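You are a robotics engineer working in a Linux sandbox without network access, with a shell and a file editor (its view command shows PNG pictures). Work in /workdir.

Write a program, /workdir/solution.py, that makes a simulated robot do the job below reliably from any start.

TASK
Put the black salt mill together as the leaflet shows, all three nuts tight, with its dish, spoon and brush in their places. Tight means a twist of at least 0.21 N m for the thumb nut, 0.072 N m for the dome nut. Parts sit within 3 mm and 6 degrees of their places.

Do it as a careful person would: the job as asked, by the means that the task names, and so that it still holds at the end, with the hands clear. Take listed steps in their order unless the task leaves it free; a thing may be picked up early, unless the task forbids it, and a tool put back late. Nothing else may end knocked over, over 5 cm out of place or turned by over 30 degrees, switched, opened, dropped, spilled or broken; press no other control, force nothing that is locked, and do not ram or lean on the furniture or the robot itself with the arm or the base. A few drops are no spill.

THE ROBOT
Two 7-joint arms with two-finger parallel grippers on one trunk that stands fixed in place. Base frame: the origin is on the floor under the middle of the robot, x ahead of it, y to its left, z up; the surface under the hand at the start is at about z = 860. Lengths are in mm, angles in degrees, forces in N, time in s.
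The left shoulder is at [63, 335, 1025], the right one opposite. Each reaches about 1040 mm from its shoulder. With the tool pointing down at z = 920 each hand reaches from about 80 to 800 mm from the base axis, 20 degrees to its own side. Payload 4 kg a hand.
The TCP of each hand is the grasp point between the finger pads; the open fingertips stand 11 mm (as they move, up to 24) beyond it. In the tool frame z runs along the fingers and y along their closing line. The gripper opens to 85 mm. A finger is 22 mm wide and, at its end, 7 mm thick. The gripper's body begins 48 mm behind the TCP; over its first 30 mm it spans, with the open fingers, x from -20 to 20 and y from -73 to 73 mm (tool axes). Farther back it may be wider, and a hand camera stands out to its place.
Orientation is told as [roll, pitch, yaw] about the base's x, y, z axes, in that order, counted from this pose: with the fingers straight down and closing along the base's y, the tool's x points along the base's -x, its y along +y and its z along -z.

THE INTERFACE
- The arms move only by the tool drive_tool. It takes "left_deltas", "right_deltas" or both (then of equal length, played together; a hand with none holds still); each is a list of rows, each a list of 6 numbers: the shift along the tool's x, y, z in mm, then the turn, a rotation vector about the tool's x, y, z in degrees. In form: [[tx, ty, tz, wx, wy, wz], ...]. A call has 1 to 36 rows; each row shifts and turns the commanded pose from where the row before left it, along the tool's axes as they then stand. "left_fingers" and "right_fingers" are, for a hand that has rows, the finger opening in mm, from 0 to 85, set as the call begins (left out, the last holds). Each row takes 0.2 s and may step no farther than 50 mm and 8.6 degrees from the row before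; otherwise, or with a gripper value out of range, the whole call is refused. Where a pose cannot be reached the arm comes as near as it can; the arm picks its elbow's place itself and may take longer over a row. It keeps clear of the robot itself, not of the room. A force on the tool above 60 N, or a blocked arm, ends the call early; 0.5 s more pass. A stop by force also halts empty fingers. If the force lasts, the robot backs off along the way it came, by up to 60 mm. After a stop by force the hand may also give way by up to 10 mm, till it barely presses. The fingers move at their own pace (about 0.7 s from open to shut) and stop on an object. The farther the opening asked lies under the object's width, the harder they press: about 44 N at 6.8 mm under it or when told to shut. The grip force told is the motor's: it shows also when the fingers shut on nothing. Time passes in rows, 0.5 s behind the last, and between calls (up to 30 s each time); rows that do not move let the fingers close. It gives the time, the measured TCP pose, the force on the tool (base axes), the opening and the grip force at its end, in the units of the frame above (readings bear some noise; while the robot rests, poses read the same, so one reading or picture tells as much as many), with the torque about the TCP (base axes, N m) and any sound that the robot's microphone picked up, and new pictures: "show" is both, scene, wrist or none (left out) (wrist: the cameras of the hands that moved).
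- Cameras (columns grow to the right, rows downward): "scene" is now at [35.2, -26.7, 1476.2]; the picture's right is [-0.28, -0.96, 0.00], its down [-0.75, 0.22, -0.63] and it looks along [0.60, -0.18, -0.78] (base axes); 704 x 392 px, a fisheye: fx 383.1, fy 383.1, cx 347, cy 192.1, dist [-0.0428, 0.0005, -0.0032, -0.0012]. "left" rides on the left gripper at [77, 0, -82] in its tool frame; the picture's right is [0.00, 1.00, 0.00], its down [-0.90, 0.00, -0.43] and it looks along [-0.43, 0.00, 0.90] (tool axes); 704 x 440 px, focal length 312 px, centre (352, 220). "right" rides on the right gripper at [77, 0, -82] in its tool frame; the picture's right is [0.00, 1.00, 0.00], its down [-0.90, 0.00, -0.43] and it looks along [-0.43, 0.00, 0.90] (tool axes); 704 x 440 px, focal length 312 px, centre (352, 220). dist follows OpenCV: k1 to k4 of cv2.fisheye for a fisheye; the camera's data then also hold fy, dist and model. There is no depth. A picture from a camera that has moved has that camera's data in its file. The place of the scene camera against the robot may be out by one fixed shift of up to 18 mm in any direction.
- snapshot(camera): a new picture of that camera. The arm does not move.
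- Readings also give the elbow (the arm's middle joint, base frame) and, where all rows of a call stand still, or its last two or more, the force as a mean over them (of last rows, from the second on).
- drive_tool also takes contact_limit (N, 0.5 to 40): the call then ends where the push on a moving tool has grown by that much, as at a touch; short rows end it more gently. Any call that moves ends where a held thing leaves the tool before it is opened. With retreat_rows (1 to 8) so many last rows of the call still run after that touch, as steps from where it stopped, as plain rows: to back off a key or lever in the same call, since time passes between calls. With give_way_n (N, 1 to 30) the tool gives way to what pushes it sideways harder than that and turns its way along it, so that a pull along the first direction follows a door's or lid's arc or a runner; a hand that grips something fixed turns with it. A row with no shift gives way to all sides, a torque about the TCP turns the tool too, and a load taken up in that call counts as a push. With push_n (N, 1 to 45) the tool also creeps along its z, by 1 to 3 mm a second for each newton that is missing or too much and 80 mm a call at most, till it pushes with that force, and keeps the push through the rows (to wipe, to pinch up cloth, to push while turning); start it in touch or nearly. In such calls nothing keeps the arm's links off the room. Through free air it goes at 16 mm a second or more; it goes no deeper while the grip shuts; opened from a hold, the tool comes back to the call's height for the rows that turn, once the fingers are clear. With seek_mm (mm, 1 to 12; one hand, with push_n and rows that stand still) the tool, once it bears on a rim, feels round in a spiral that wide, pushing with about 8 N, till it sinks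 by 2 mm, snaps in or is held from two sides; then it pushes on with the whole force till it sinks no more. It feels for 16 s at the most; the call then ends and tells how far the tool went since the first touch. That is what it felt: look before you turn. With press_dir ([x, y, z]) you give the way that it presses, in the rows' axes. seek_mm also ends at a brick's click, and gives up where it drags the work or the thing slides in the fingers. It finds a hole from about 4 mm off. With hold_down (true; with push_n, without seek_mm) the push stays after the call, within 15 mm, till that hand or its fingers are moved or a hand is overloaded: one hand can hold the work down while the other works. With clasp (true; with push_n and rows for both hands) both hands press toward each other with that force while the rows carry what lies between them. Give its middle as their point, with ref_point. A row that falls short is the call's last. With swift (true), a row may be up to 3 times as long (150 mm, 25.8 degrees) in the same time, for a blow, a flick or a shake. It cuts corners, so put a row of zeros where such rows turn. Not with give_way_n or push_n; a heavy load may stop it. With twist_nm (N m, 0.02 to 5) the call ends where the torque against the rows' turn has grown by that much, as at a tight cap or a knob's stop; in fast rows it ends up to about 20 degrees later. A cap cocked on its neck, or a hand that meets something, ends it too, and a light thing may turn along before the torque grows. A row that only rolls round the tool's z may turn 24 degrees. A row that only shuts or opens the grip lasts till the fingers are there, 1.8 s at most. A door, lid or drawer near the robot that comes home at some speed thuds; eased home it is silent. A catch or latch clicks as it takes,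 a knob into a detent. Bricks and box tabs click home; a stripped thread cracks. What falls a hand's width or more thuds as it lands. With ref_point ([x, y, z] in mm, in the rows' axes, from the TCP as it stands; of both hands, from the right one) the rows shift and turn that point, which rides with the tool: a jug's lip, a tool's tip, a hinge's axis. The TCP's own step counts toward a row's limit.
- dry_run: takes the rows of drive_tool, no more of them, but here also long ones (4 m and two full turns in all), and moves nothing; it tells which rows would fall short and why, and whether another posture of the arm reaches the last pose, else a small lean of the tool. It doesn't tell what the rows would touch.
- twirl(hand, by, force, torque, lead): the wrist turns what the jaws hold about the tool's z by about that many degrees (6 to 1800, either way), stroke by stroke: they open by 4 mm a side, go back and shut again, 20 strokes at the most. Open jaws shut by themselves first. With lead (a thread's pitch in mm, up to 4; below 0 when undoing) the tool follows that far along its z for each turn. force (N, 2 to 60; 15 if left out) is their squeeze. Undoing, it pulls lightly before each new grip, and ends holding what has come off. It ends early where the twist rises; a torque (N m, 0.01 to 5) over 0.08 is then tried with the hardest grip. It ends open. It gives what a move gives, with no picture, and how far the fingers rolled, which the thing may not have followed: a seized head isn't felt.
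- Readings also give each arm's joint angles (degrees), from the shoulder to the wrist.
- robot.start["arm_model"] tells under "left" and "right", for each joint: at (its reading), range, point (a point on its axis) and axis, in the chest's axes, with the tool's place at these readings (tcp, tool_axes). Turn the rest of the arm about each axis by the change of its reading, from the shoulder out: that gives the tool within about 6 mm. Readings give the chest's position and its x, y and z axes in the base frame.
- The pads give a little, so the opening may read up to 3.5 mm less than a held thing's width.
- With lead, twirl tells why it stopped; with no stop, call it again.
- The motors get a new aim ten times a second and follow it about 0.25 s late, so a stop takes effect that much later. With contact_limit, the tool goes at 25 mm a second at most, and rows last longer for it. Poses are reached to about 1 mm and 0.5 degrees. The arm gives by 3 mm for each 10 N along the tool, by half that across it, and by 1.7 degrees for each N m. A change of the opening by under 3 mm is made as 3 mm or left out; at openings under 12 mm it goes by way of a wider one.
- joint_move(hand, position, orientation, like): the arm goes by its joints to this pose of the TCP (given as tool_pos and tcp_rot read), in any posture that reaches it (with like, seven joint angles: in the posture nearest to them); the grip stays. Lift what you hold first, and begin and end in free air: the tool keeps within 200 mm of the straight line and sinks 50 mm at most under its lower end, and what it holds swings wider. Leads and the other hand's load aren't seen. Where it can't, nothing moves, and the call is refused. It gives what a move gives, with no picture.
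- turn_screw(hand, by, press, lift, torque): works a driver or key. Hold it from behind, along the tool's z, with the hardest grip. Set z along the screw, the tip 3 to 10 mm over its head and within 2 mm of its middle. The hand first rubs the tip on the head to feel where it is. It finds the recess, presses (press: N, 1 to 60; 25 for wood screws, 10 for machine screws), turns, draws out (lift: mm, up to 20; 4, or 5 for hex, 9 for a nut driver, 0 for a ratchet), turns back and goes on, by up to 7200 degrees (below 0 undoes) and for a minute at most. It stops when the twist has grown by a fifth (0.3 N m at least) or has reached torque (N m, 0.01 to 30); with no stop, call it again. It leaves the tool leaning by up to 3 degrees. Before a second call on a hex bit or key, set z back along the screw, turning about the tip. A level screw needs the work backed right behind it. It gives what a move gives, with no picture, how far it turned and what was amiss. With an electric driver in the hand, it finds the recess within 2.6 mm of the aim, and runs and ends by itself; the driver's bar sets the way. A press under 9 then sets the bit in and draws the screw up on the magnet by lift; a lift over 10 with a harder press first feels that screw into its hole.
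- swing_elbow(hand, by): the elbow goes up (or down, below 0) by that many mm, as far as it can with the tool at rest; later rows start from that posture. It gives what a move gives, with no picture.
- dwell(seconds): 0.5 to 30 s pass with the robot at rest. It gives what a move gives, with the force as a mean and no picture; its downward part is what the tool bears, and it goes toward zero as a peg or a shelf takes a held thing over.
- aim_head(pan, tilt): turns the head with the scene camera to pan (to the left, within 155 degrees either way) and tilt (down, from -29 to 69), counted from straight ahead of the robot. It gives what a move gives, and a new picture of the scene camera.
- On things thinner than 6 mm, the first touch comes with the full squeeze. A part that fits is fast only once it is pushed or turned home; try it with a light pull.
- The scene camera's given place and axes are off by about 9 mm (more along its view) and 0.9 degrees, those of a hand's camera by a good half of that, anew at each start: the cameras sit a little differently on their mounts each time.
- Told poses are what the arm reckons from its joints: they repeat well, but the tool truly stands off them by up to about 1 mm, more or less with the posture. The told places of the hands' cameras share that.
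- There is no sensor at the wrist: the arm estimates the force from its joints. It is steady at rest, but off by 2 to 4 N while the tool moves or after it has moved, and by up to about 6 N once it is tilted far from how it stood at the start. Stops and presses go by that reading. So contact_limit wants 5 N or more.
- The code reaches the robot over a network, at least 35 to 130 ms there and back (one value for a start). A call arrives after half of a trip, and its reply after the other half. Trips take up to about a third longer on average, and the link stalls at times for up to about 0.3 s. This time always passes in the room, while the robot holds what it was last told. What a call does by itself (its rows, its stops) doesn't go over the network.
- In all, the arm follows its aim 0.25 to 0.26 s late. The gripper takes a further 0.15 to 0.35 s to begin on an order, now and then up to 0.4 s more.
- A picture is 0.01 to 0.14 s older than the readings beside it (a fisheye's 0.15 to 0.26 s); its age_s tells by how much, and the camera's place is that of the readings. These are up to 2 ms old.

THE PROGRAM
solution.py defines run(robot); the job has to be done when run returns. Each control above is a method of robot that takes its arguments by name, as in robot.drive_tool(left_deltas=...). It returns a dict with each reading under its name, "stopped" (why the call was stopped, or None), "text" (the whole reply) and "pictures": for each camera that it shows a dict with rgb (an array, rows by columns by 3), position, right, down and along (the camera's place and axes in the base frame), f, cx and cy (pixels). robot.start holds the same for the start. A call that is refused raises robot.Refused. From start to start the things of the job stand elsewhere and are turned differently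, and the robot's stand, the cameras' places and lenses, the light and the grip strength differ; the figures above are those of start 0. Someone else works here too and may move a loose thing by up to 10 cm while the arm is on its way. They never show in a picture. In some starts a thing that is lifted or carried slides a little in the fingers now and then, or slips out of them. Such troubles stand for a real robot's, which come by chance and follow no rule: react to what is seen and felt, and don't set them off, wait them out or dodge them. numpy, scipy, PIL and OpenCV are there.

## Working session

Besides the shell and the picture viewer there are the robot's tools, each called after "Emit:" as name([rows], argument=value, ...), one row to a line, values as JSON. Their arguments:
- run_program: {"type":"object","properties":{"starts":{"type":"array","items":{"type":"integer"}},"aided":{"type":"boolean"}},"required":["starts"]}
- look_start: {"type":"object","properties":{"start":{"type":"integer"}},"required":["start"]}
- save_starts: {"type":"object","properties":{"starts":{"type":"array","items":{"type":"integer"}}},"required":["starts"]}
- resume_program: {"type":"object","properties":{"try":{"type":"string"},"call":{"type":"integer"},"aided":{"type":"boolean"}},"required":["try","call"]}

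Start 0 reads:
clock: 0.0
left_tool_pos: [365.3, 90.4, 1176.7]
left_tcp_rot: [0.0, 0.0, 0.0]
left_wrist_force: [0.0, 0.0, 0.0]
left_wrist_torque: [0.0, 0.0, 0.0]
left_opening: 85.1
left_finger_force: 0.1
left_joint angles: [33.0, 10.8, -6.5, 70.5, 1.2, 98.7, 140.9]
left_elbow: [128.1, 291.9, 1438.0]
right_tool_pos: [402.5, -221.3, 1113.4]
right_tcp_rot: [0.0, 0.0, 0.1]
right_wrist_force: [0.0, 0.0, 0.0]
right_wrist_torque: [0.0, 0.0, 0.0]
right_opening: 85.1
right_finger_force: 0.1
right_joint angles: [-36.8, 17.7, -73.3, 86.0, 17.0, 88.8, 144.0]
right_elbow: [151.9, -411.0, 1426.9]
chest position: [0.0, -0.0, 1024.8]
chest axes: [[1.0, -0.0002, 0.0], [0.0002, 1.0, 0.0], [0.0, 0.0, 1.0]]
head pan, tilt: [-16.3, 51.3]
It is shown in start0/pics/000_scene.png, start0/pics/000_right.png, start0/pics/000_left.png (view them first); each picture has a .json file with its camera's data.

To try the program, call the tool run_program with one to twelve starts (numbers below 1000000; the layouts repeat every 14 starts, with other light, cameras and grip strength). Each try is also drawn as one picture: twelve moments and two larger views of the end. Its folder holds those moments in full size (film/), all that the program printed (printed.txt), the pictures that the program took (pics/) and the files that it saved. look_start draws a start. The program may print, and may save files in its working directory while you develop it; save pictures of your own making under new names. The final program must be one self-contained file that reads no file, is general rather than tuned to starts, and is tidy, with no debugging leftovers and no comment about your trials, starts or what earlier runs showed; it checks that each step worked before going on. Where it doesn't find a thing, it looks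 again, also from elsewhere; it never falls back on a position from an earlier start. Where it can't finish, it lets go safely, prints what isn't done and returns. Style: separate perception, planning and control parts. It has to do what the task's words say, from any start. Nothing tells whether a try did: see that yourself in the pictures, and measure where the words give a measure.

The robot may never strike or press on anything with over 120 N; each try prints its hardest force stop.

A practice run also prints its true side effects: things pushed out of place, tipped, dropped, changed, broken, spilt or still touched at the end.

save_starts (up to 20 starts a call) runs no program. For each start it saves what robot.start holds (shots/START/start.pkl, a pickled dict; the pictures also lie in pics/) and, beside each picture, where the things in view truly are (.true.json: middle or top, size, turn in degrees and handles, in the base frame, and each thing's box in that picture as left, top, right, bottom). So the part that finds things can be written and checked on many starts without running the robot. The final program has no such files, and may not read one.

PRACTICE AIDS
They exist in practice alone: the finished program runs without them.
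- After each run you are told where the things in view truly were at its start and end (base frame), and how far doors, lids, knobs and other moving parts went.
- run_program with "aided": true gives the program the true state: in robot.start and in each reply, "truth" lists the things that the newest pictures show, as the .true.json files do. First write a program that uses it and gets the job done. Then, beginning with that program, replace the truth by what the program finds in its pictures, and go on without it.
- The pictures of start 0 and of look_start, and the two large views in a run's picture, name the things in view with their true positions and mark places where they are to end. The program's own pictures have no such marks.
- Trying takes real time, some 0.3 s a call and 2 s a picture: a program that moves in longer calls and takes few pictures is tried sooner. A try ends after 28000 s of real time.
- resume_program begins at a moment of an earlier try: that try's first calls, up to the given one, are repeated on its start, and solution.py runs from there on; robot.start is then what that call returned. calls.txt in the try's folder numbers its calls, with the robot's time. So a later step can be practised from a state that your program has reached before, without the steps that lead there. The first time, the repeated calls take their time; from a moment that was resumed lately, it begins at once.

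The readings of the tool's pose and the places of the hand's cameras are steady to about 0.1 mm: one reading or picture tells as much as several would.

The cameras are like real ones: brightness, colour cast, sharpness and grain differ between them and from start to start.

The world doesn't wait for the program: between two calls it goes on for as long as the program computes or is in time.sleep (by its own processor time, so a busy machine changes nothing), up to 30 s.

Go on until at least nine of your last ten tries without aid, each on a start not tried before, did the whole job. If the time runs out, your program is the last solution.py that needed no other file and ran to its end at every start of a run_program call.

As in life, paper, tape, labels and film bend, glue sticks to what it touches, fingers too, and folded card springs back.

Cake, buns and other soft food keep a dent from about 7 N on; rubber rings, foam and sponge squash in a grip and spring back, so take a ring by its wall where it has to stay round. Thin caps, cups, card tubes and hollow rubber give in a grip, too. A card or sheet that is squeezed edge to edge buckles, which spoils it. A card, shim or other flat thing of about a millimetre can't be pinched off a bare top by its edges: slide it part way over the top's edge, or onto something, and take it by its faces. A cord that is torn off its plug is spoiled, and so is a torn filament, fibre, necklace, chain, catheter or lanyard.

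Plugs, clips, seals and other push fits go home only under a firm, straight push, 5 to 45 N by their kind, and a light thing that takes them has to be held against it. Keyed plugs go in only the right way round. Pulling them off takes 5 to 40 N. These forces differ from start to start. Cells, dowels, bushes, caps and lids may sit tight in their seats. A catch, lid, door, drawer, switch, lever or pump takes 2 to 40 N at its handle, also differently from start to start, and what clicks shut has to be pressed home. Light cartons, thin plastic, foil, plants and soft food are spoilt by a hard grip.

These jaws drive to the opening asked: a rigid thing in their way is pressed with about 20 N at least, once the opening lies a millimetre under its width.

```bash
cd /workdir; ls -laR . | head -50; cat start0/pics/*.json; nproc; free -g; python3 -c "import cv2, numpy, scipy; print(cv2.__version__, numpy.__version__, scipy.__version__)"; python3 --version
```

```text
.:
total 16
drwxr-xr-x  4 agent agent 4096 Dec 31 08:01 .
drwxr-xr-x 22 root  root  4096 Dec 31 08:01 ..
drwxr-xr-x  2 agent agent 4096 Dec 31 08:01 pics
drwxr-xr-x  3 agent agent 4096 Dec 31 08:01 start0

./pics:
total 8
drwxr-xr-x 2 agent agent 4096 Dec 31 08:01 .
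drwxr-xr-x 4 agent agent 4096 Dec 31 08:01 ..

./start0:
total 12
drwxr-xr-x 3 agent agent 4096 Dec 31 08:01 .
drwxr-xr-x 4 agent agent 4096 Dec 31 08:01 ..
drwxr-xr-x 2 agent agent 4096 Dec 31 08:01 pics

./start0/pics:
total 1300
drwxr-xr-x 2 agent agent   4096 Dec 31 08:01 .
drwxr-xr-x 3 agent agent   4096 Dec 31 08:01 ..
-rw-r--r-- 1 agent agent    186 Jan  1  1970 000_left.json
-rw-r--r-- 1 agent agent 436471 Jan  1  1970 000_left.png
-rw-r--r-- 1 agent agent    195 Jan  1  1970 000_right.json
-rw-r--r-- 1 agent agent 466207 Jan  1  1970 000_right.png
-rw-r--r-- 1 agent agent    274 Jan  1  1970 000_scene.json
-rw-r--r-- 1 agent agent 402815 Jan  1  1970 000_scene.png
{"position": [288.2, 91.3, 1258.1], "right": [0.0006, 1.0, -0.0013], "down": [0.9028, 0.0, 0.43], "along": [0.43, -0.0014, -0.9028], "f": 312.4, "cx": 352.0, "cy": 220.0, "age_s": 0.047}{"position": [326.5, -221.8, 1195.3], "right": [-0.001, 1.0, -0.0014], "down": [0.9026, 0.0015, 0.4304], "along": [0.4304, -0.0009, -0.9026], "f": 312.4, "cx": 352.0, "cy": 220.0, "age_s": 0.043}{"position": [35.2, -26.7, 1476.2], "right": [-0.2809, -0.9597, 0.0], "down": [-0.7489, 0.2192, -0.6254], "along": [0.6002, -0.1757, -0.7803], "f": 383.1, "cx": 347.0, "cy": 192.1, "fy": 383.1, "dist": [-0.0428, 0.0005, -0.0032, -0.0012], "model": "fisheye", "age_s": 0.235}2
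               total        used        free      shared  buff/cache   available
Mem:               3           0           3           0           0           3
Swap:              0           0           0
4.12.0 2.3.5 1.16.1
Python 3.13.15
```

View /workdir/start0/pics/000_scene.png

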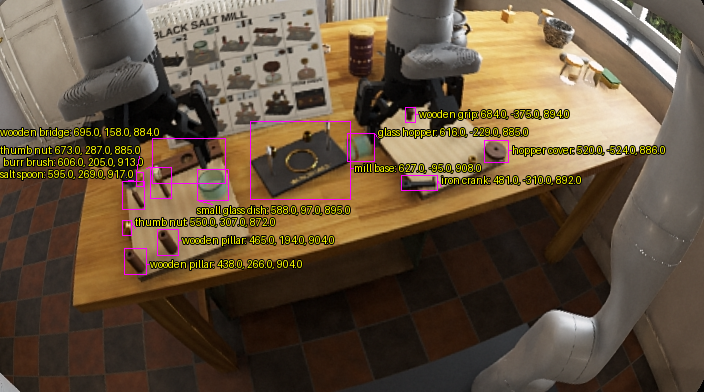

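View /workdir/start0/pics/000_right.png

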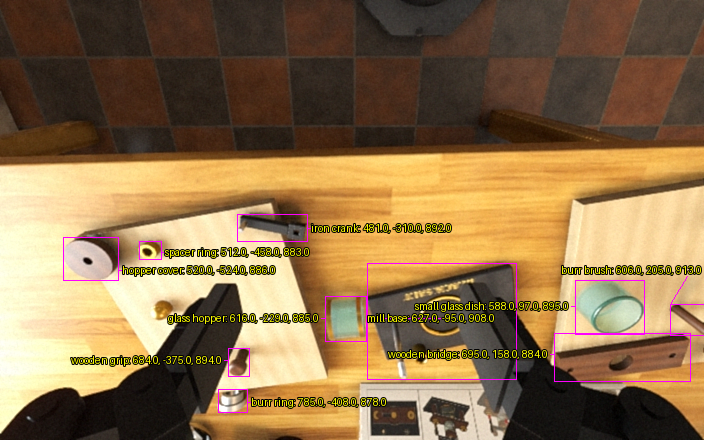

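View /workdir/start0/pics/000_left.png

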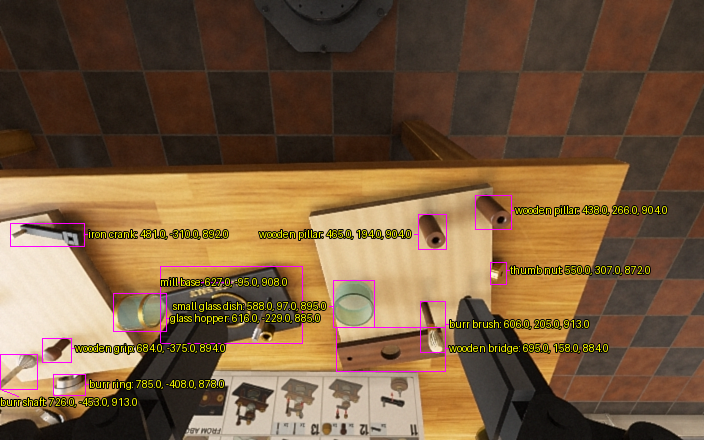

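Emit:
save_starts(starts=[0,1,2,3,4,5,6,7,8,9,10,11,12,13])

```text
shots/0: start.pkl, pics/000_scene.true.json, pics/000_right.true.json, pics/000_left.true.json
shots/1: start.pkl, pics/000_scene.true.json, pics/000_right.true.json, pics/000_left.true.json
shots/2: start.pkl, pics/000_scene.true.json, pics/000_right.true.json, pics/000_left.true.json
shots/3: start.pkl, pics/000_scene.true.json, pics/000_right.true.json, pics/000_left.true.json
shots/4: start.pkl, pics/000_scene.true.json, pics/000_right.true.json, pics/000_left.true.json
shots/5: start.pkl, pics/000_scene.true.json, pics/000_right.true.json, pics/000_left.true.json
shots/6: start.pkl, pics/000_scene.true.json, pics/000_right.true.json, pics/000_left.true.json
shots/7: start.pkl, pics/000_scene.true.json, pics/000_right.true.json, pics/000_left.true.json
shots/8: start.pkl, pics/000_scene.true.json, pics/000_right.true.json, pics/000_left.true.json
shots/9: start.pkl, pics/000_scene.true.json, pics/000_right.true.json, pics/000_left.true.json
shots/10: start.pkl, pics/000_scene.true.json, pics/000_right.true.json, pics/000_left.true.json
shots/11: start.pkl, pics/000_scene.true.json, pics/000_right.true.json, pics/000_left.true.json
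shots/12: start.pkl, pics/000_scene.true.json, pics/000_right.true.json, pics/000_left.true.json
shots/13: start.pkl, pics/000_scene.true.json, pics/000_right.true.json, pics/000_left.true.json
```

```bash
cd /workdir; ls shots/0/pics; cat shots/0/pics/000_scene.true.json; echo; python3 -c "
import pickle
s=pickle.load(open('shots/0/start.pkl','rb'))
for k,v in s.items():
    if k=='pictures':
        for c,p in v.items(): print(c,{kk:(vv if kk!='rgb' else vv.shape) for kk,vv in p.items()})
    else: print(k,repr(v))
"
```

```text
000_left.json
000_left.png
000_left.true.json
000_right.json
000_right.png
000_right.true.json
000_scene.json
000_scene.png
000_scene.true.json
{"time_s": 0.0, "things": [{"name": "mill base", "centre": [627.0, -95.0, 908.0], "size": [190.0, 118.0, 96.0], "yaw": -74.0, "tilt": 0, "foot_top_z": [860.0, 956.0], "box": [250, 121, 350, 199]}, {"name": "small glass dish", "centre": [588.0, 97.0, 895.0], "size": [58.0, 58.0, 35.0], "yaw": 85.0, "tilt": 0, "foot_top_z": [878.0, 913.0], "box": [197, 169, 228, 200]}, {"name": "wooden pillar", "centre": [465.0, 194.0, 904.0], "size": [23.0, 22.0, 52.0], "yaw": -103.0, "tilt": 0, "foot_top_z": [878.0, 930.0], "box": [157, 229, 178, 255]}, {"name": "wooden pillar", "centre": [438.0, 266.0, 904.0], "size": [23.0, 22.0, 52.0], "yaw": 3.0, "tilt": 0, "foot_top_z": [878.0, 930.0], "box": [124, 248, 146, 274]}, {"name": "wooden bridge", "centre": [695.0, 158.0, 884.0], "size": [170.0, 54.0, 12.0], "yaw": 102.0, "tilt": 0, "foot_top_z": [878.0, 890.0], "box": [152, 138, 225, 183]}, {"name": "burr ring", "centre": [785.0, -408.0, 878.0], "size": [42.0, 41.0, 20.0], "yaw": -92.0, "tilt": 65, "foot_top_z": [853.0, 904.0]}, {"name": "burr shaft", "centre": [726.0, -453.0, 913.0], "size": [29.0, 29.0, 95.0], "yaw":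 -80.0, "tilt": 0, "foot_top_z": [866.0, 961.0]}, {"name": "glass hopper", "centre": [616.0, -229.0, 885.0], "size": [50.0, 49.0, 46.0], "yaw": 8.0, "tilt": 90, "foot_top_z": [851.0, 918.0], "box": [347, 133, 374, 161]}, {"name": "hopper cover", "centre": [520.0, -524.0, 886.0], "size": [54.0, 53.0, 17.0], "yaw": 36.0, "tilt": 0, "foot_top_z": [878.0, 895.0], "box": [484, 140, 508, 162]}, {"name": "spacer ring", "centre": [512.0, -458.0, 883.0], "size": [20.0, 19.0, 10.0], "yaw": 93.0, "tilt": 0, "foot_top_z": [878.0, 888.0]}, {"name": "iron crank", "centre": [481.0, -310.0, 892.0], "size": [73.0, 18.0, 28.0], "yaw": -103.0, "tilt": 0, "foot_top_z": [878.0, 906.0], "box": [401, 175, 437, 190]}, {"name": "wooden grip", "centre": [684.0, -375.0, 894.0], "size": [24.0, 24.0, 33.0], "yaw": 74.0, "tilt": 0, "foot_top_z": [878.0, 911.0], "box": [405, 107, 415, 122]}, {"name": "salt spoon", "centre": [595.0, 269.0, 917.0], "size": [25.0, 12.0, 106.0], "yaw": -80.0, "tilt": 0, "foot_top_z": [864.0, 970.0], "box": [122, 181, 144, 209]}, {"name": "burr brush", "centre": [606.0, 205.0, 913.0], "size": [18.0, 18.0, 99.0], "yaw": -80.0, "tilt": 0, "foot_top_z": [864.0, 963.0], "box": [150, 167, 171, 198]}, {"name": "thumb nut", "centre": [673.0, 287.0, 885.0], "size": [30.0, 30.0, 14.0], "yaw": -152.0, "tilt": 0, "foot_top_z": [878.0, 892.0], "box": [136, 172, 143, 186]}, {"name": "thumb nut", "centre": [550.0, 307.0, 872.0], "size": [30.0, 30.0, 14.0], "yaw": 10.0, "tilt": 45, "foot_top_z": [857.0, 888.0], "box": [122, 220, 131, 235]}]}
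stopped None
text 'clock: 0.0\nleft_tool_pos: [365.3, 90.4, 1176.7]\nleft_tcp_rot: [0.0, 0.0, 0.0]\nleft_wrist_force: [0.0, 0.0, 0.0]\nleft_wrist_torque: [0.0, 0.0, 0.0]\nleft_opening: 85.1\nleft_finger_force: 0.1\nleft_joint angles: [33.0, 10.8, -6.5, 70.5, 1.2, 98.7, 140.9]\nleft_elbow: [128.1, 291.9, 1438.0]\nright_tool_pos: [402.5, -221.3, 1113.4]\nright_tcp_rot: [0.0, 0.0, 0.1]\nright_wrist_force: [0.0, 0.0, 0.0]\nright_wrist_torque: [0.0, 0.0, 0.0]\nright_opening: 85.1\nright_finger_force: 0.1\nright_joint angles: [-36.8, 17.7, -73.3, 86.0, 17.0, 88.8, 144.0]\nright_elbow: [151.9, -411.0, 1426.9]\nchest position: [0.0, -0.0, 1024.8]\nchest axes: [[1.0, -0.0002, 0.0], [0.0002, 1.0, 0.0], [0.0, 0.0, 1.0]]\nhead pan, tilt: [-16.3, 51.3]'
clock 0.0
left_tool_pos [365.3, 90.4, 1176.7]
left_tcp_rot [0.0, 0.0, 0.0]
left_wrist_force [0.0, 0.0, 0.0]
left_wrist_torque [0.0, 0.0, 0.0]
left_opening 85.1
left_finger_force 0.1
left_joint angles [33.0, 10.8, -6.5, 70.5, 1.2, 98.7, 140.9]
left_elbow [128.1, 291.9, 1438.0]
right_tool_pos [402.5, -221.3, 1113.4]
right_tcp_rot [0.0, 0.0, 0.1]
right_wrist_force [0.0, 0.0, 0.0]
right_wrist_torque [0.0, 0.0, 0.0]
right_opening 85.1
right_finger_force 0.1
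right_joint angles [-36.8, 17.7, -73.3, 86.0, 17.0, 88.8, 144.0]
right_elbow [151.9, -411.0, 1426.9]
chest position [0.0, -0.0, 1024.8]
chest axes [[1.0, -0.0002, 0.0], [0.0002, 1.0, 0.0], [0.0, 0.0, 1.0]]
head pan, tilt [-16.3, 51.3]
scene {'position': array([  35.2,  -26.7, 1476.2]), 'right': array([-0.2809, -0.9597,  0.    ]), 'down': array([-0.7489,  0.2192, -0.6254]), 'along': array([ 0.6002, -0.1757, -0.7803]), 'f': 383.1, 'cx': 347.0, 'cy': 192.1, 'fy': 383.1, 'dist': array([-0.0428,  0.0005, -0.0032, -0.0012]), 'model': 'fisheye', 'age_s': 0.235, 'rgb': (392, 704, 3)}
right {'position': array([ 326.5, -221.8, 1195.3]), 'right': array([-0.001 ,  1.    , -0.0014]), 'down': array([0.9026, 0.0015, 0.4304]), 'along': array([ 4.304e-01, -9.000e-04, -9.026e-01]), 'f': 312.4, 'cx': 352.0, 'cy': 220.0, 'age_s': 0.043, 'rgb': (440, 704, 3)}
left {'position': array([ 288.2,   91.3, 1258.1]), 'right': array([ 6.0e-04,  1.0e+00, -1.3e-03]), 'down': array([0.9028, 0.    , 0.43  ]), 'along': array([ 0.43  , -0.0014, -0.9028]), 'f': 312.4, 'cx': 352.0, 'cy': 220.0, 'age_s': 0.047, 'rgb': (440, 704, 3)}
arm_model {'left': {'at': [32.96, 10.79, -6.51, 70.52, 1.22, 98.75, 140.86], 'range': [[-175.0, 175.0], [-126.0, 126.0], [-175.0, 175.0], [2.0, 145.0], [-175.0, 175.0], [-117.0, 117.0], [-175.0, 175.0]], 'point': [[60.0, 330.0, -128.4], [62.9, 334.5, 0.0], [99.4, 318.4, 206.7], [128.4, 292.1, 413.5], [284.1, 157.1, 445.3], [365.2, 90.8, 461.5], [365.1, 90.6, 294.0]], 'axis': [[0.0, 0.0, -1.0], [0.544, 0.8391, 0.0], [0.1571, -0.1018, 0.9823], [0.6339, 0.7731, -0.0212], [0.7663, -0.6241, 0.1523], [0.6315, 0.7754, -0.0002], [0.0001, -0.0003, -1.0]], 'slides': [False, False, False, False, False, False, False], 'tcp': [365.1, 90.6, 152.0], 'tool_axes': [[-1.0, 0.0004, -0.0001], [0.0004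, 1.0, -0.0003], [0.0001, -0.0003, -1.0]]}, 'right': {'at': [-36.8, 17.74, -73.27, 85.99, 17.01, 88.79, 144.02], 'range': [[-175.0, 175.0], [-126.0, 126.0], [-175.0, 175.0], [2.0, 145.0], [-175.0, 175.0], [-117.0, 117.0], [-175.0, 175.0]], 'point': [[60.0, -330.0, -128.4], [56.8, -334.3, 0.0], [104.3, -377.8, 200.4], [152.0, -411.2, 402.6], [317.0, -283.6, 400.1], [402.5, -221.2, 397.9], [402.5, -221.1, 230.5]], 'axis': [[0.0, 0.0, 1.0], [0.599, 0.8007, 0.0], [-0.2439, 0.1825, -0.9525], [-0.558, 0.7769, 0.2917], [-0.8083, -0.5884, 0.0208], [-0.5885, 0.8085, -0.0008], [-0.0007, 0.0005, 1.0]], 'slides': [False, False, False, False, False, False, False], 'tcp': [402.6, -221.2, 88.4], 'tool_axes': [[-1.0, -0.0013, -0.0007], [-0.0013, 1.0, -0.0005], [0.0007, -0.0005, -1.0]]}}
```

```bash
cd /workdir; mkdir -p dev; cat > dev/listtruth.py <<'E'
import json,pickle,sys
def truth(s):
    d={}
    for c in ('scene','left','right'):
        for t in json.load(open(f'/workdir/shots/{s}/pics/000_{c}.true.json'))['things']:
            d[(t['name'],tuple(t['centre']))]=t
    return sorted(d.values(),key=lambda t:t['name'])
if __name__=='__main__':
  for s in map(int,sys.argv[1:]):
    st=pickle.load(open(f'shots/{s}/start.pkl','rb'))
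    print('==',s,st['left_tool_pos'],st['right_tool_pos'],st['chest position'],st['head pan, tilt'])
    for t in truth(s):
        print('  ',t['name'],[int(x) for x in t['centre']],[int(x) for x in t['size']],int(t['yaw']),t['tilt'],[int(x) for x in t['foot_top_z']],{k:v for k,v in t.items() if k not in('name','centre','size','yaw','tilt','foot_top_z','box')} or '')
E
python3 dev/listtruth.py 0 1 2 3 4
```

```text
== 0 [365.3, 90.4, 1176.7] [402.5, -221.3, 1113.4] [0.0, -0.0, 1024.8] [-16.3, 51.3]
   burr brush [606, 205, 913] [18, 18, 99] -80 0 [864, 963] 
   burr ring [785, -408, 878] [42, 41, 20] -92 65 [853, 904] 
   burr shaft [726, -453, 913] [29, 29, 95] -80 0 [866, 961] 
   glass hopper [616, -229, 885] [50, 49, 46] 8 90 [851, 918] 
   hopper cover [520, -524, 886] [54, 53, 17] 36 0 [878, 895] 
   iron crank [481, -310, 892] [73, 18, 28] -103 0 [878, 906] 
   mill base [627, -95, 908] [190, 118, 96] -74 0 [860, 956] 
   salt spoon [595, 269, 917] [25, 12, 106] -80 0 [864, 970] 
   small glass dish [588, 97, 895] [58, 58, 35] 85 0 [878, 913] 
   spacer ring [512, -458, 883] [20, 19, 10] 93 0 [878, 888] 
   thumb nut [673, 287, 885] [30, 30, 14] -152 0 [878, 892] 
   thumb nut [550, 307, 872] [30, 30, 14] 10 45 [857, 888] 
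   wooden bridge [695, 158, 884] [170, 54, 12] 102 0 [878, 890] 
   wooden grip [684, -375, 894] [24, 24, 33] 74 0 [878, 911] 
   wooden pillar [465, 194, 904] [23, 22, 52] -103 0 [878, 930] 
   wooden pillar [438, 266, 904] [23, 22, 52] 3 0 [878, 930] 
== 1 [408.5, 210.8, 1149.8] [434.2, -150.3, 1113.0] [-0.0, -0.1, 1024.9] [-2.7, 42.8]
   burr brush [621, 253, 913] [18, 18, 99] -95 0 [864, 963] 
   burr ring [673, -406, 878] [42, 41, 20] -123 65 [850, 907] 
   dome nut [570, -367, 888] [22, 22, 20] 174 0 [878, 897] 
   glass hopper [591, -282, 901] [50, 49, 46] -88 0 [878, 924] 
   hopper cover [443, -176, 886] [54, 53, 17] -19 0 [878, 895] 
   iron crank [520, -250, 892] [73, 18, 28] -79 0 [878, 906] 
   mill base [615, -24, 908] [190, 118, 96] 104 0 [860, 956] 
   salt spoon [627, 318, 917] [25, 12, 106] -95 0 [864, 970] 
   small glass dish [439, 132, 895] [58, 58, 35] -29 0 [878, 913] 
   spacer ring [588, -225, 883] [20, 19, 10] 147 0 [878, 888] 
   thumb nut [436, 338, 875] [30, 30, 14] 81 90 [854, 896] 
   thumb nut [575, 204, 885] [30, 30, 14] 82 0 [878, 892] 
   wooden bridge [696, 226, 884] [170, 54, 12] -95 0 [878, 890] 
   wooden grip [660, -262, 894] [24, 24, 33] -43 0 [878, 911] 
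   wooden pillar [566, 399, 871] [23, 22, 52] -180 90 [857, 885] 
   wooden pillar [528, 219, 904] [23, 22, 52] 25 0 [878, 930] 
== 2 [426.0, 173.1, 1113.2] [311.0, -567.6, 1113.2] [-0.0, -0.3, 1024.9] [-2.7, 43.2]
   burr brush [614, 249, 913] [18, 18, 99] -97 0 [864, 963] 
   burr ring [756, -371, 888] [42, 41, 20] -115 0 [878, 898] 
   burr shaft [709, -423, 913] [29, 29, 95] -92 0 [866, 961] 
   dome nut [703, -331, 888] [22, 22, 20] -79 0 [878, 897] 
   glass hopper [627, -330, 901] [50, 49, 46] 31 0 [878, 924] 
   hopper cover [488, -292, 886] [54, 53, 17] -93 0 [878, 895] 
   iron crank [574, -231, 892] [73, 18, 28] -66 0 [878, 906] 
   mill base [588, -53, 908] [190, 118, 96] 145 0 [860, 956] 
   salt spoon [622, 313, 917] [25, 12, 106] -97 0 [864, 970] 
   small glass dish [462, 385, 889] [58, 58, 35] -80 31 [856, 922] 
   spacer ring [625, -401, 883] [20, 19, 10] 27 0 [878, 888] 
   thumb nut [546, 368, 872] [30, 30, 14] 98 45 [855, 890] 
   wooden bridge [689, 219, 884] [170, 54, 12] -97 0 [878, 890] 
   wooden grip [533, -443, 894] [24, 24, 33] -82 0 [878, 911] 
   wooden pillar [600, 132, 904] [23, 22, 52] 89 0 [878, 930] 
   wooden pillar [448, 306, 904] [23, 22, 52] 148 0 [878, 930] 
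== 3 [428.5, 166.8, 1112.5] [336.6, -169.5, 1177.1] [0.2, -0.1, 1025.0] [-5.3, 41.9]
   burr brush [665, 276, 913] [18, 18, 99] -87 0 [864, 963] 
   burr ring [748, -181, 888] [42, 41, 20] -101 0 [878, 898] 
   burr shaft [734, -351, 913] [29, 29, 95] -95 0 [866, 961] 
   glass hopper [528, -372, 901] [50, 49, 46] -165 0 [878, 924] 
   hopper cover [715, -266, 886] [54, 53, 17] 39 0 [878, 895] 
   iron crank [603, -256, 892] [73, 18, 28] -96 0 [878, 906] 
   mill base [672, -4, 908] [190, 118, 96] -93 0 [860, 956] 
   salt spoon [661, 341, 917] [25, 12, 106] -87 0 [864, 970] 
   small glass dish [616, 153, 895] [58, 58, 35] 175 0 [878, 913] 
   spacer ring [510, -193, 883] [20, 19, 10] 140 0 [878, 888] 
   thumb nut [571, 410, 867] [30, 30, 14] -45 180 [860, 874] 
   thumb nut [633, 227, 885] [30, 30, 14] 80 0 [878, 892] 
   wooden bridge [742, 310, 884] [170, 54, 12] -99 0 [878, 890] 
   wooden grip [613, -386, 894] [24, 24, 33] 23 0 [878, 911] 
   wooden pillar [531, 412, 871] [23, 22, 52] -174 90 [857, 885] 
   wooden pillar [732, 112, 878] [23, 22, 52] -177 73 [860, 897] 
== 4 [358.3, 287.9, 1212.2] [445.0, -116.2, 1134.3] [0.0, -0.0, 1024.7] [8.9, 51.0]
   burr brush [600, 413, 913] [18, 18, 99] -83 0 [864, 963] 
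   burr ring [757, -169, 888] [42, 41, 20] -32 0 [878, 898] 
   burr shaft [720, -296, 913] [29, 29, 95] -91 0 [866, 961] 
   glass hopper [677, -127, 901] [50, 49, 46] -133 0 [878, 924] 
   hopper cover [562, -313, 886] [54, 53, 17] -116 0 [878, 895] 
   iron crank [458, -278, 884] [73, 18, 28] 55 22 [860, 908] 
   mill base [534, 90, 908] [190, 118, 96] -92 0 [860, 956] 
   salt spoon [593, 477, 917] [25, 12, 106] -83 0 [864, 970] 
   small glass dish [544, 277, 895] [58, 58, 35] -166 0 [878, 913] 
   spacer ring [608, -210, 883] [20, 19, 10] 57 0 [878, 888] 
   thumb nut [583, 365, 885] [30, 30, 14] -85 0 [878, 892] 
   thumb nut [492, 450, 885] [30, 30, 14] 174 0 [878, 892] 
   wooden bridge [680, 402, 884] [170, 54, 12] -83 0 [878, 890] 
   wooden grip [491, -139, 894] [24, 24, 33] 66 0 [878, 911] 
   wooden pillar [545, 464, 904] [23, 22, 52] 33 0 [878, 930] 
   wooden pillar [454, 331, 904] [23, 22, 52] 81 0 [878, 930] 
```

```bash
cd /workdir; python3 -c "
import cv2,numpy as np
ims=[cv2.imread(f'shots/{s}/pics/000_scene.png') for s in range(1,7)]
cv2.imwrite('dev/m.png',np.vstack([np.hstack(ims[i:i+2]) for i in (0,2,4)]))
"
```

```text
(no output)
```

View /workdir/dev/m.png

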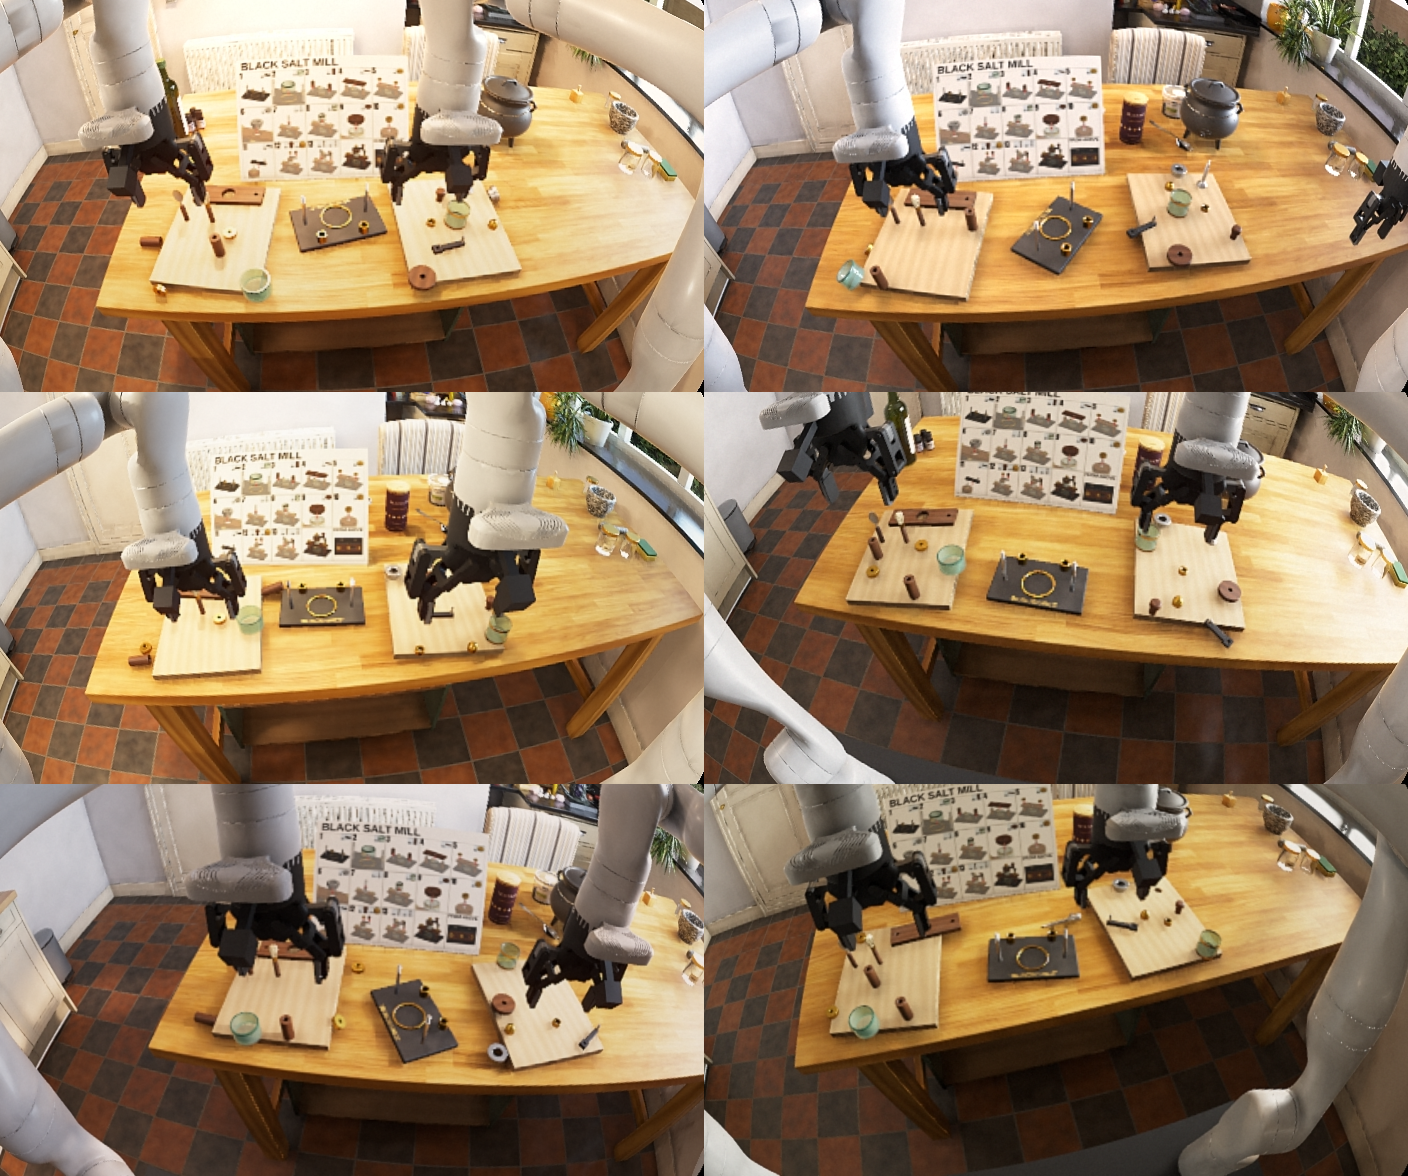

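```bash
cd /workdir; python3 - <<'E'
import sys; sys.path.insert(0,'dev')
from listtruth import *
for s in range(14):
    T=truth(s)
    b=[t for t in T if t['name']=='mill base'][0]
    print('==',s,len(T),'base',b['centre'],b['yaw'])
    for t in T:
        if t['tilt']>0 or (t['foot_top_z'][0] not in (878,864,866) and t['name']!='mill base'): print('    ',t['name'],t['centre'],t['yaw'],t['tilt'],t['foot_top_z'])
E
python3 -c "
import cv2,numpy as np
ims=[cv2.imread(f'shots/{s}/pics/000_scene.png') for s in list(range(7,14))+[0]]
cv2.imwrite('dev/m.png',np.vstack([np.hstack(ims[i:i+2]) for i in (0,2,4,6)]))
"
```

```text
== 0 16 base [627.0, -95.0, 908.0] -74.0
     burr ring [785.0, -408.0, 878.0] -92.0 65 [853.0, 904.0]
     glass hopper [616.0, -229.0, 885.0] 8.0 90 [851.0, 918.0]
     thumb nut [550.0, 307.0, 872.0] 10.0 45 [857.0, 888.0]
== 1 16 base [615.0, -24.0, 908.0] 104.0
     burr ring [673.0, -406.0, 878.0] -123.0 65 [850.0, 907.0]
     thumb nut [436.0, 338.0, 875.0] 81.0 90 [854.0, 896.0]
     wooden pillar [566.0, 399.0, 871.0] -180.0 90 [857.0, 885.0]
== 2 16 base [588.0, -53.0, 908.0] 145.0
     small glass dish [462.0, 385.0, 889.0] -80.0 31 [856.0, 922.0]
     thumb nut [546.0, 368.0, 872.0] 98.0 45 [855.0, 890.0]
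== 3 16 base [672.0, -4.0, 908.0] -93.0
     thumb nut [571.0, 410.0, 867.0] -45.0 180 [860.0, 874.0]
     wooden pillar [531.0, 412.0, 871.0] -174.0 90 [857.0, 885.0]
     wooden pillar [732.0, 112.0, 878.0] -177.0 73 [860.0, 897.0]
== 4 16 base [534.0, 90.0, 908.0] -92.0
     iron crank [458.0, -278.0, 884.0] 55.0 22 [860.0, 908.0]
== 5 16 base [549.0, -41.0, 908.0] -155.0
     burr ring [471.0, -211.0, 870.0] -90.0 0 [860.0, 880.0]
     burr shaft [748.0, -448.0, 907.0] -55.0 0 [860.0, 955.0]
     thumb nut [515.0, 107.0, 872.0] 144.0 45 [852.0, 892.0]
     thumb nut [683.0, 88.0, 867.0] 46.0 180 [860.0, 874.0]
     wooden pillar [481.0, 384.0, 871.0] -6.0 90 [855.0, 887.0]
== 6 16 base [554.0, -103.0, 908.0] -99.0
     burr shaft [645.0, -189.0, 870.0] -179.0 99 [845.0, 894.0]
== 7 16 base [565.0, -88.0, 908.0] 54.0
     burr shaft [605.0, -581.0, 870.0] -7.0 99 [843.0, 897.0]
     iron crank [756.0, -424.0, 885.0] 137.0 20 [860.0, 910.0]
     wooden grip [659.0, -205.0, 876.0] 70.0 180 [860.0, 893.0]
     wooden pillar [682.0, 53.0, 871.0] 174.0 90 [855.0, 887.0]
== 8 16 base [608.0, 45.0, 908.0] -176.0
     thumb nut [505.0, 542.0, 867.0] -165.0 180 [860.0, 874.0]
     thumb nut [429.0, 306.0, 874.0] 155.0 59 [854.0, 893.0]
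== 9 16 base [548.0, -48.0, 908.0] -22.0
     thumb nut [372.0, 262.0, 873.0] -78.0 56 [854.0, 893.0]
== 10 16 base [624.0, -59.0, 908.0] -44.0
     iron crank [502.0, -310.0, 868.0] 93.0 90 [857.0, 879.0]
== 11 16 base [555.0, -45.0, 908.0] -27.0
     thumb nut [419.0, 70.0, 867.0] 122.0 180 [860.0, 874.0]
== 12 16 base [564.0, 83.0, 908.0] 174.0
     glass hopper [457.0, -146.0, 891.0] -150.0 26 [855.0, 927.0]
     small glass dish [436.0, 476.0, 890.0] -3.0 37 [856.0, 925.0]
     thumb nut [436.0, 250.0, 872.0] -110.0 45 [853.0, 892.0]
     thumb nut [423.0, 355.0, 872.0] 18.0 44 [855.0, 889.0]
     wooden pillar [559.0, 189.0, 871.0] -176.0 90 [857.0, 885.0]
== 13 16 base [641.0, 8.0, 908.0] -119.0
     burr shaft [708.0, -476.0, 870.0] -2.0 99 [845.0, 894.0]
     glass hopper [834.0, -106.0, 885.0] 178.0 90 [850.0, 920.0]
     thumb nut [606.0, 434.0, 867.0] 165.0 180 [860.0, 874.0]
     wooden bridge [769.0, 396.0, 883.0] 68.0 11 [860.0, 905.0]
```

View /workdir/dev/m.png

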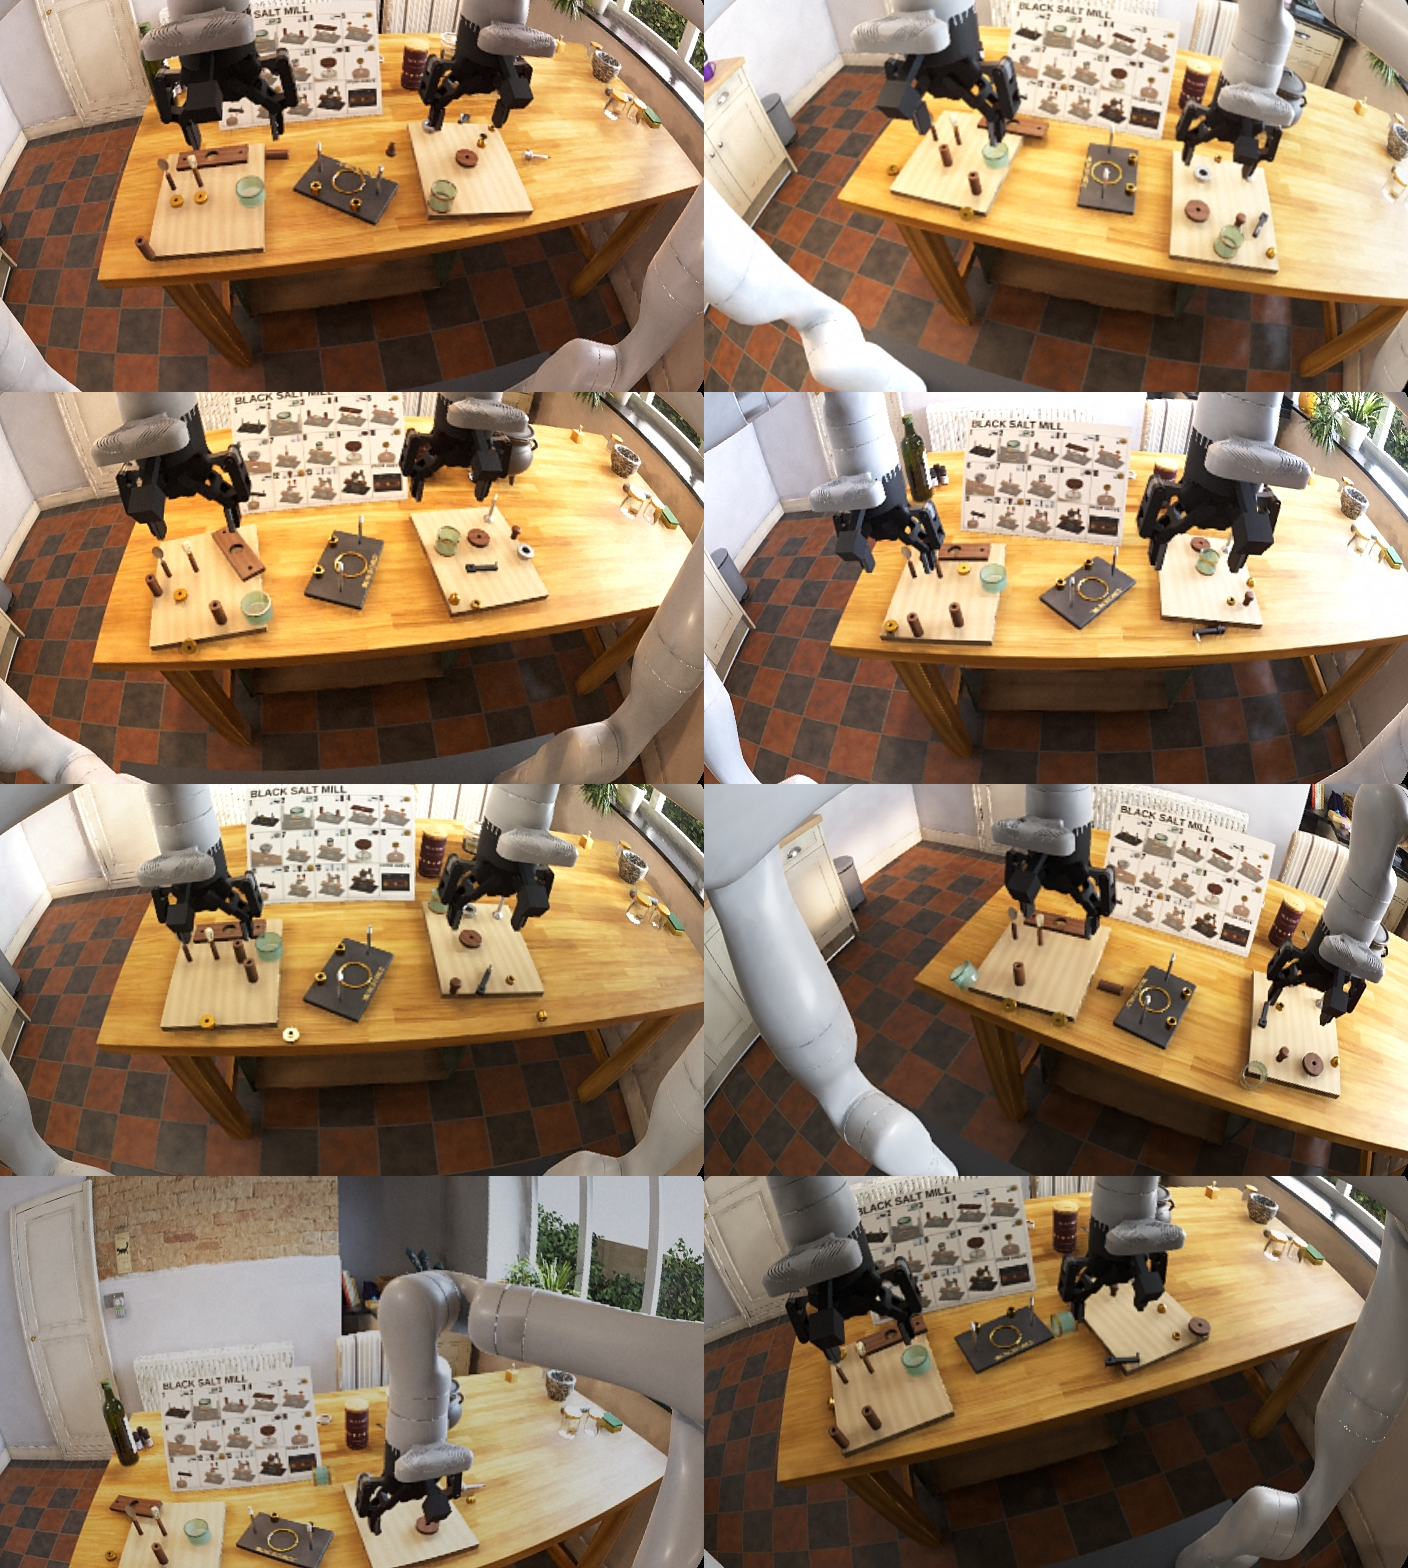

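Emit:
save_starts(starts=[14,15,16,17,18,19,20,21,22,23,24,25,26,27,28,42,140,1400,14001,999998])

```text
shots/14: start.pkl, pics/000_scene.true.json, pics/000_right.true.json, pics/000_left.true.json
shots/15: start.pkl, pics/000_scene.true.json, pics/000_right.true.json, pics/000_left.true.json
shots/16: start.pkl, pics/000_scene.true.json, pics/000_right.true.json, pics/000_left.true.json
shots/17: start.pkl, pics/000_scene.true.json, pics/000_right.true.json, pics/000_left.true.json
shots/18: start.pkl, pics/000_scene.true.json, pics/000_right.true.json, pics/000_left.true.json
shots/19: start.pkl, pics/000_scene.true.json, pics/000_right.true.json, pics/000_left.true.json
shots/20: start.pkl, pics/000_scene.true.json, pics/000_right.true.json, pics/000_left.true.json
shots/21: start.pkl, pics/000_scene.true.json, pics/000_right.true.json, pics/000_left.true.json
shots/22: start.pkl, pics/000_scene.true.json, pics/000_right.true.json, pics/000_left.true.json
shots/23: start.pkl, pics/000_scene.true.json, pics/000_right.true.json, pics/000_left.true.json
shots/24: start.pkl, pics/000_scene.true.json, pics/000_right.true.json, pics/000_left.true.json
shots/25: start.pkl, pics/000_scene.true.json, pics/000_right.true.json, pics/000_left.true.json
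shots/26: start.pkl, pics/000_scene.true.json, pics/000_right.true.json, pics/000_left.true.json
shots/27: start.pkl, pics/000_scene.true.json, pics/000_right.true.json, pics/000_left.true.json
shots/28: start.pkl, pics/000_scene.true.json, pics/000_right.true.json, pics/000_left.true.json
shots/42: start.pkl, pics/000_scene.true.json, pics/000_right.true.json, pics/000_left.true.json
shots/140: start.pkl, pics/000_scene.true.json, pics/000_right.true.json, pics/000_left.true.json
shots/1400: start.pkl, pics/000_scene.true.json, pics/000_right.true.json, pics/000_left.true.json
shots/14001: start.pkl, pics/000_scene.true.json, pics/000_right.true.json, pics/000_left.true.json
shots/999998: start.pkl, pics/000_scene.true.json, pics/000_right.true.json, pics/000_left.true.json
```

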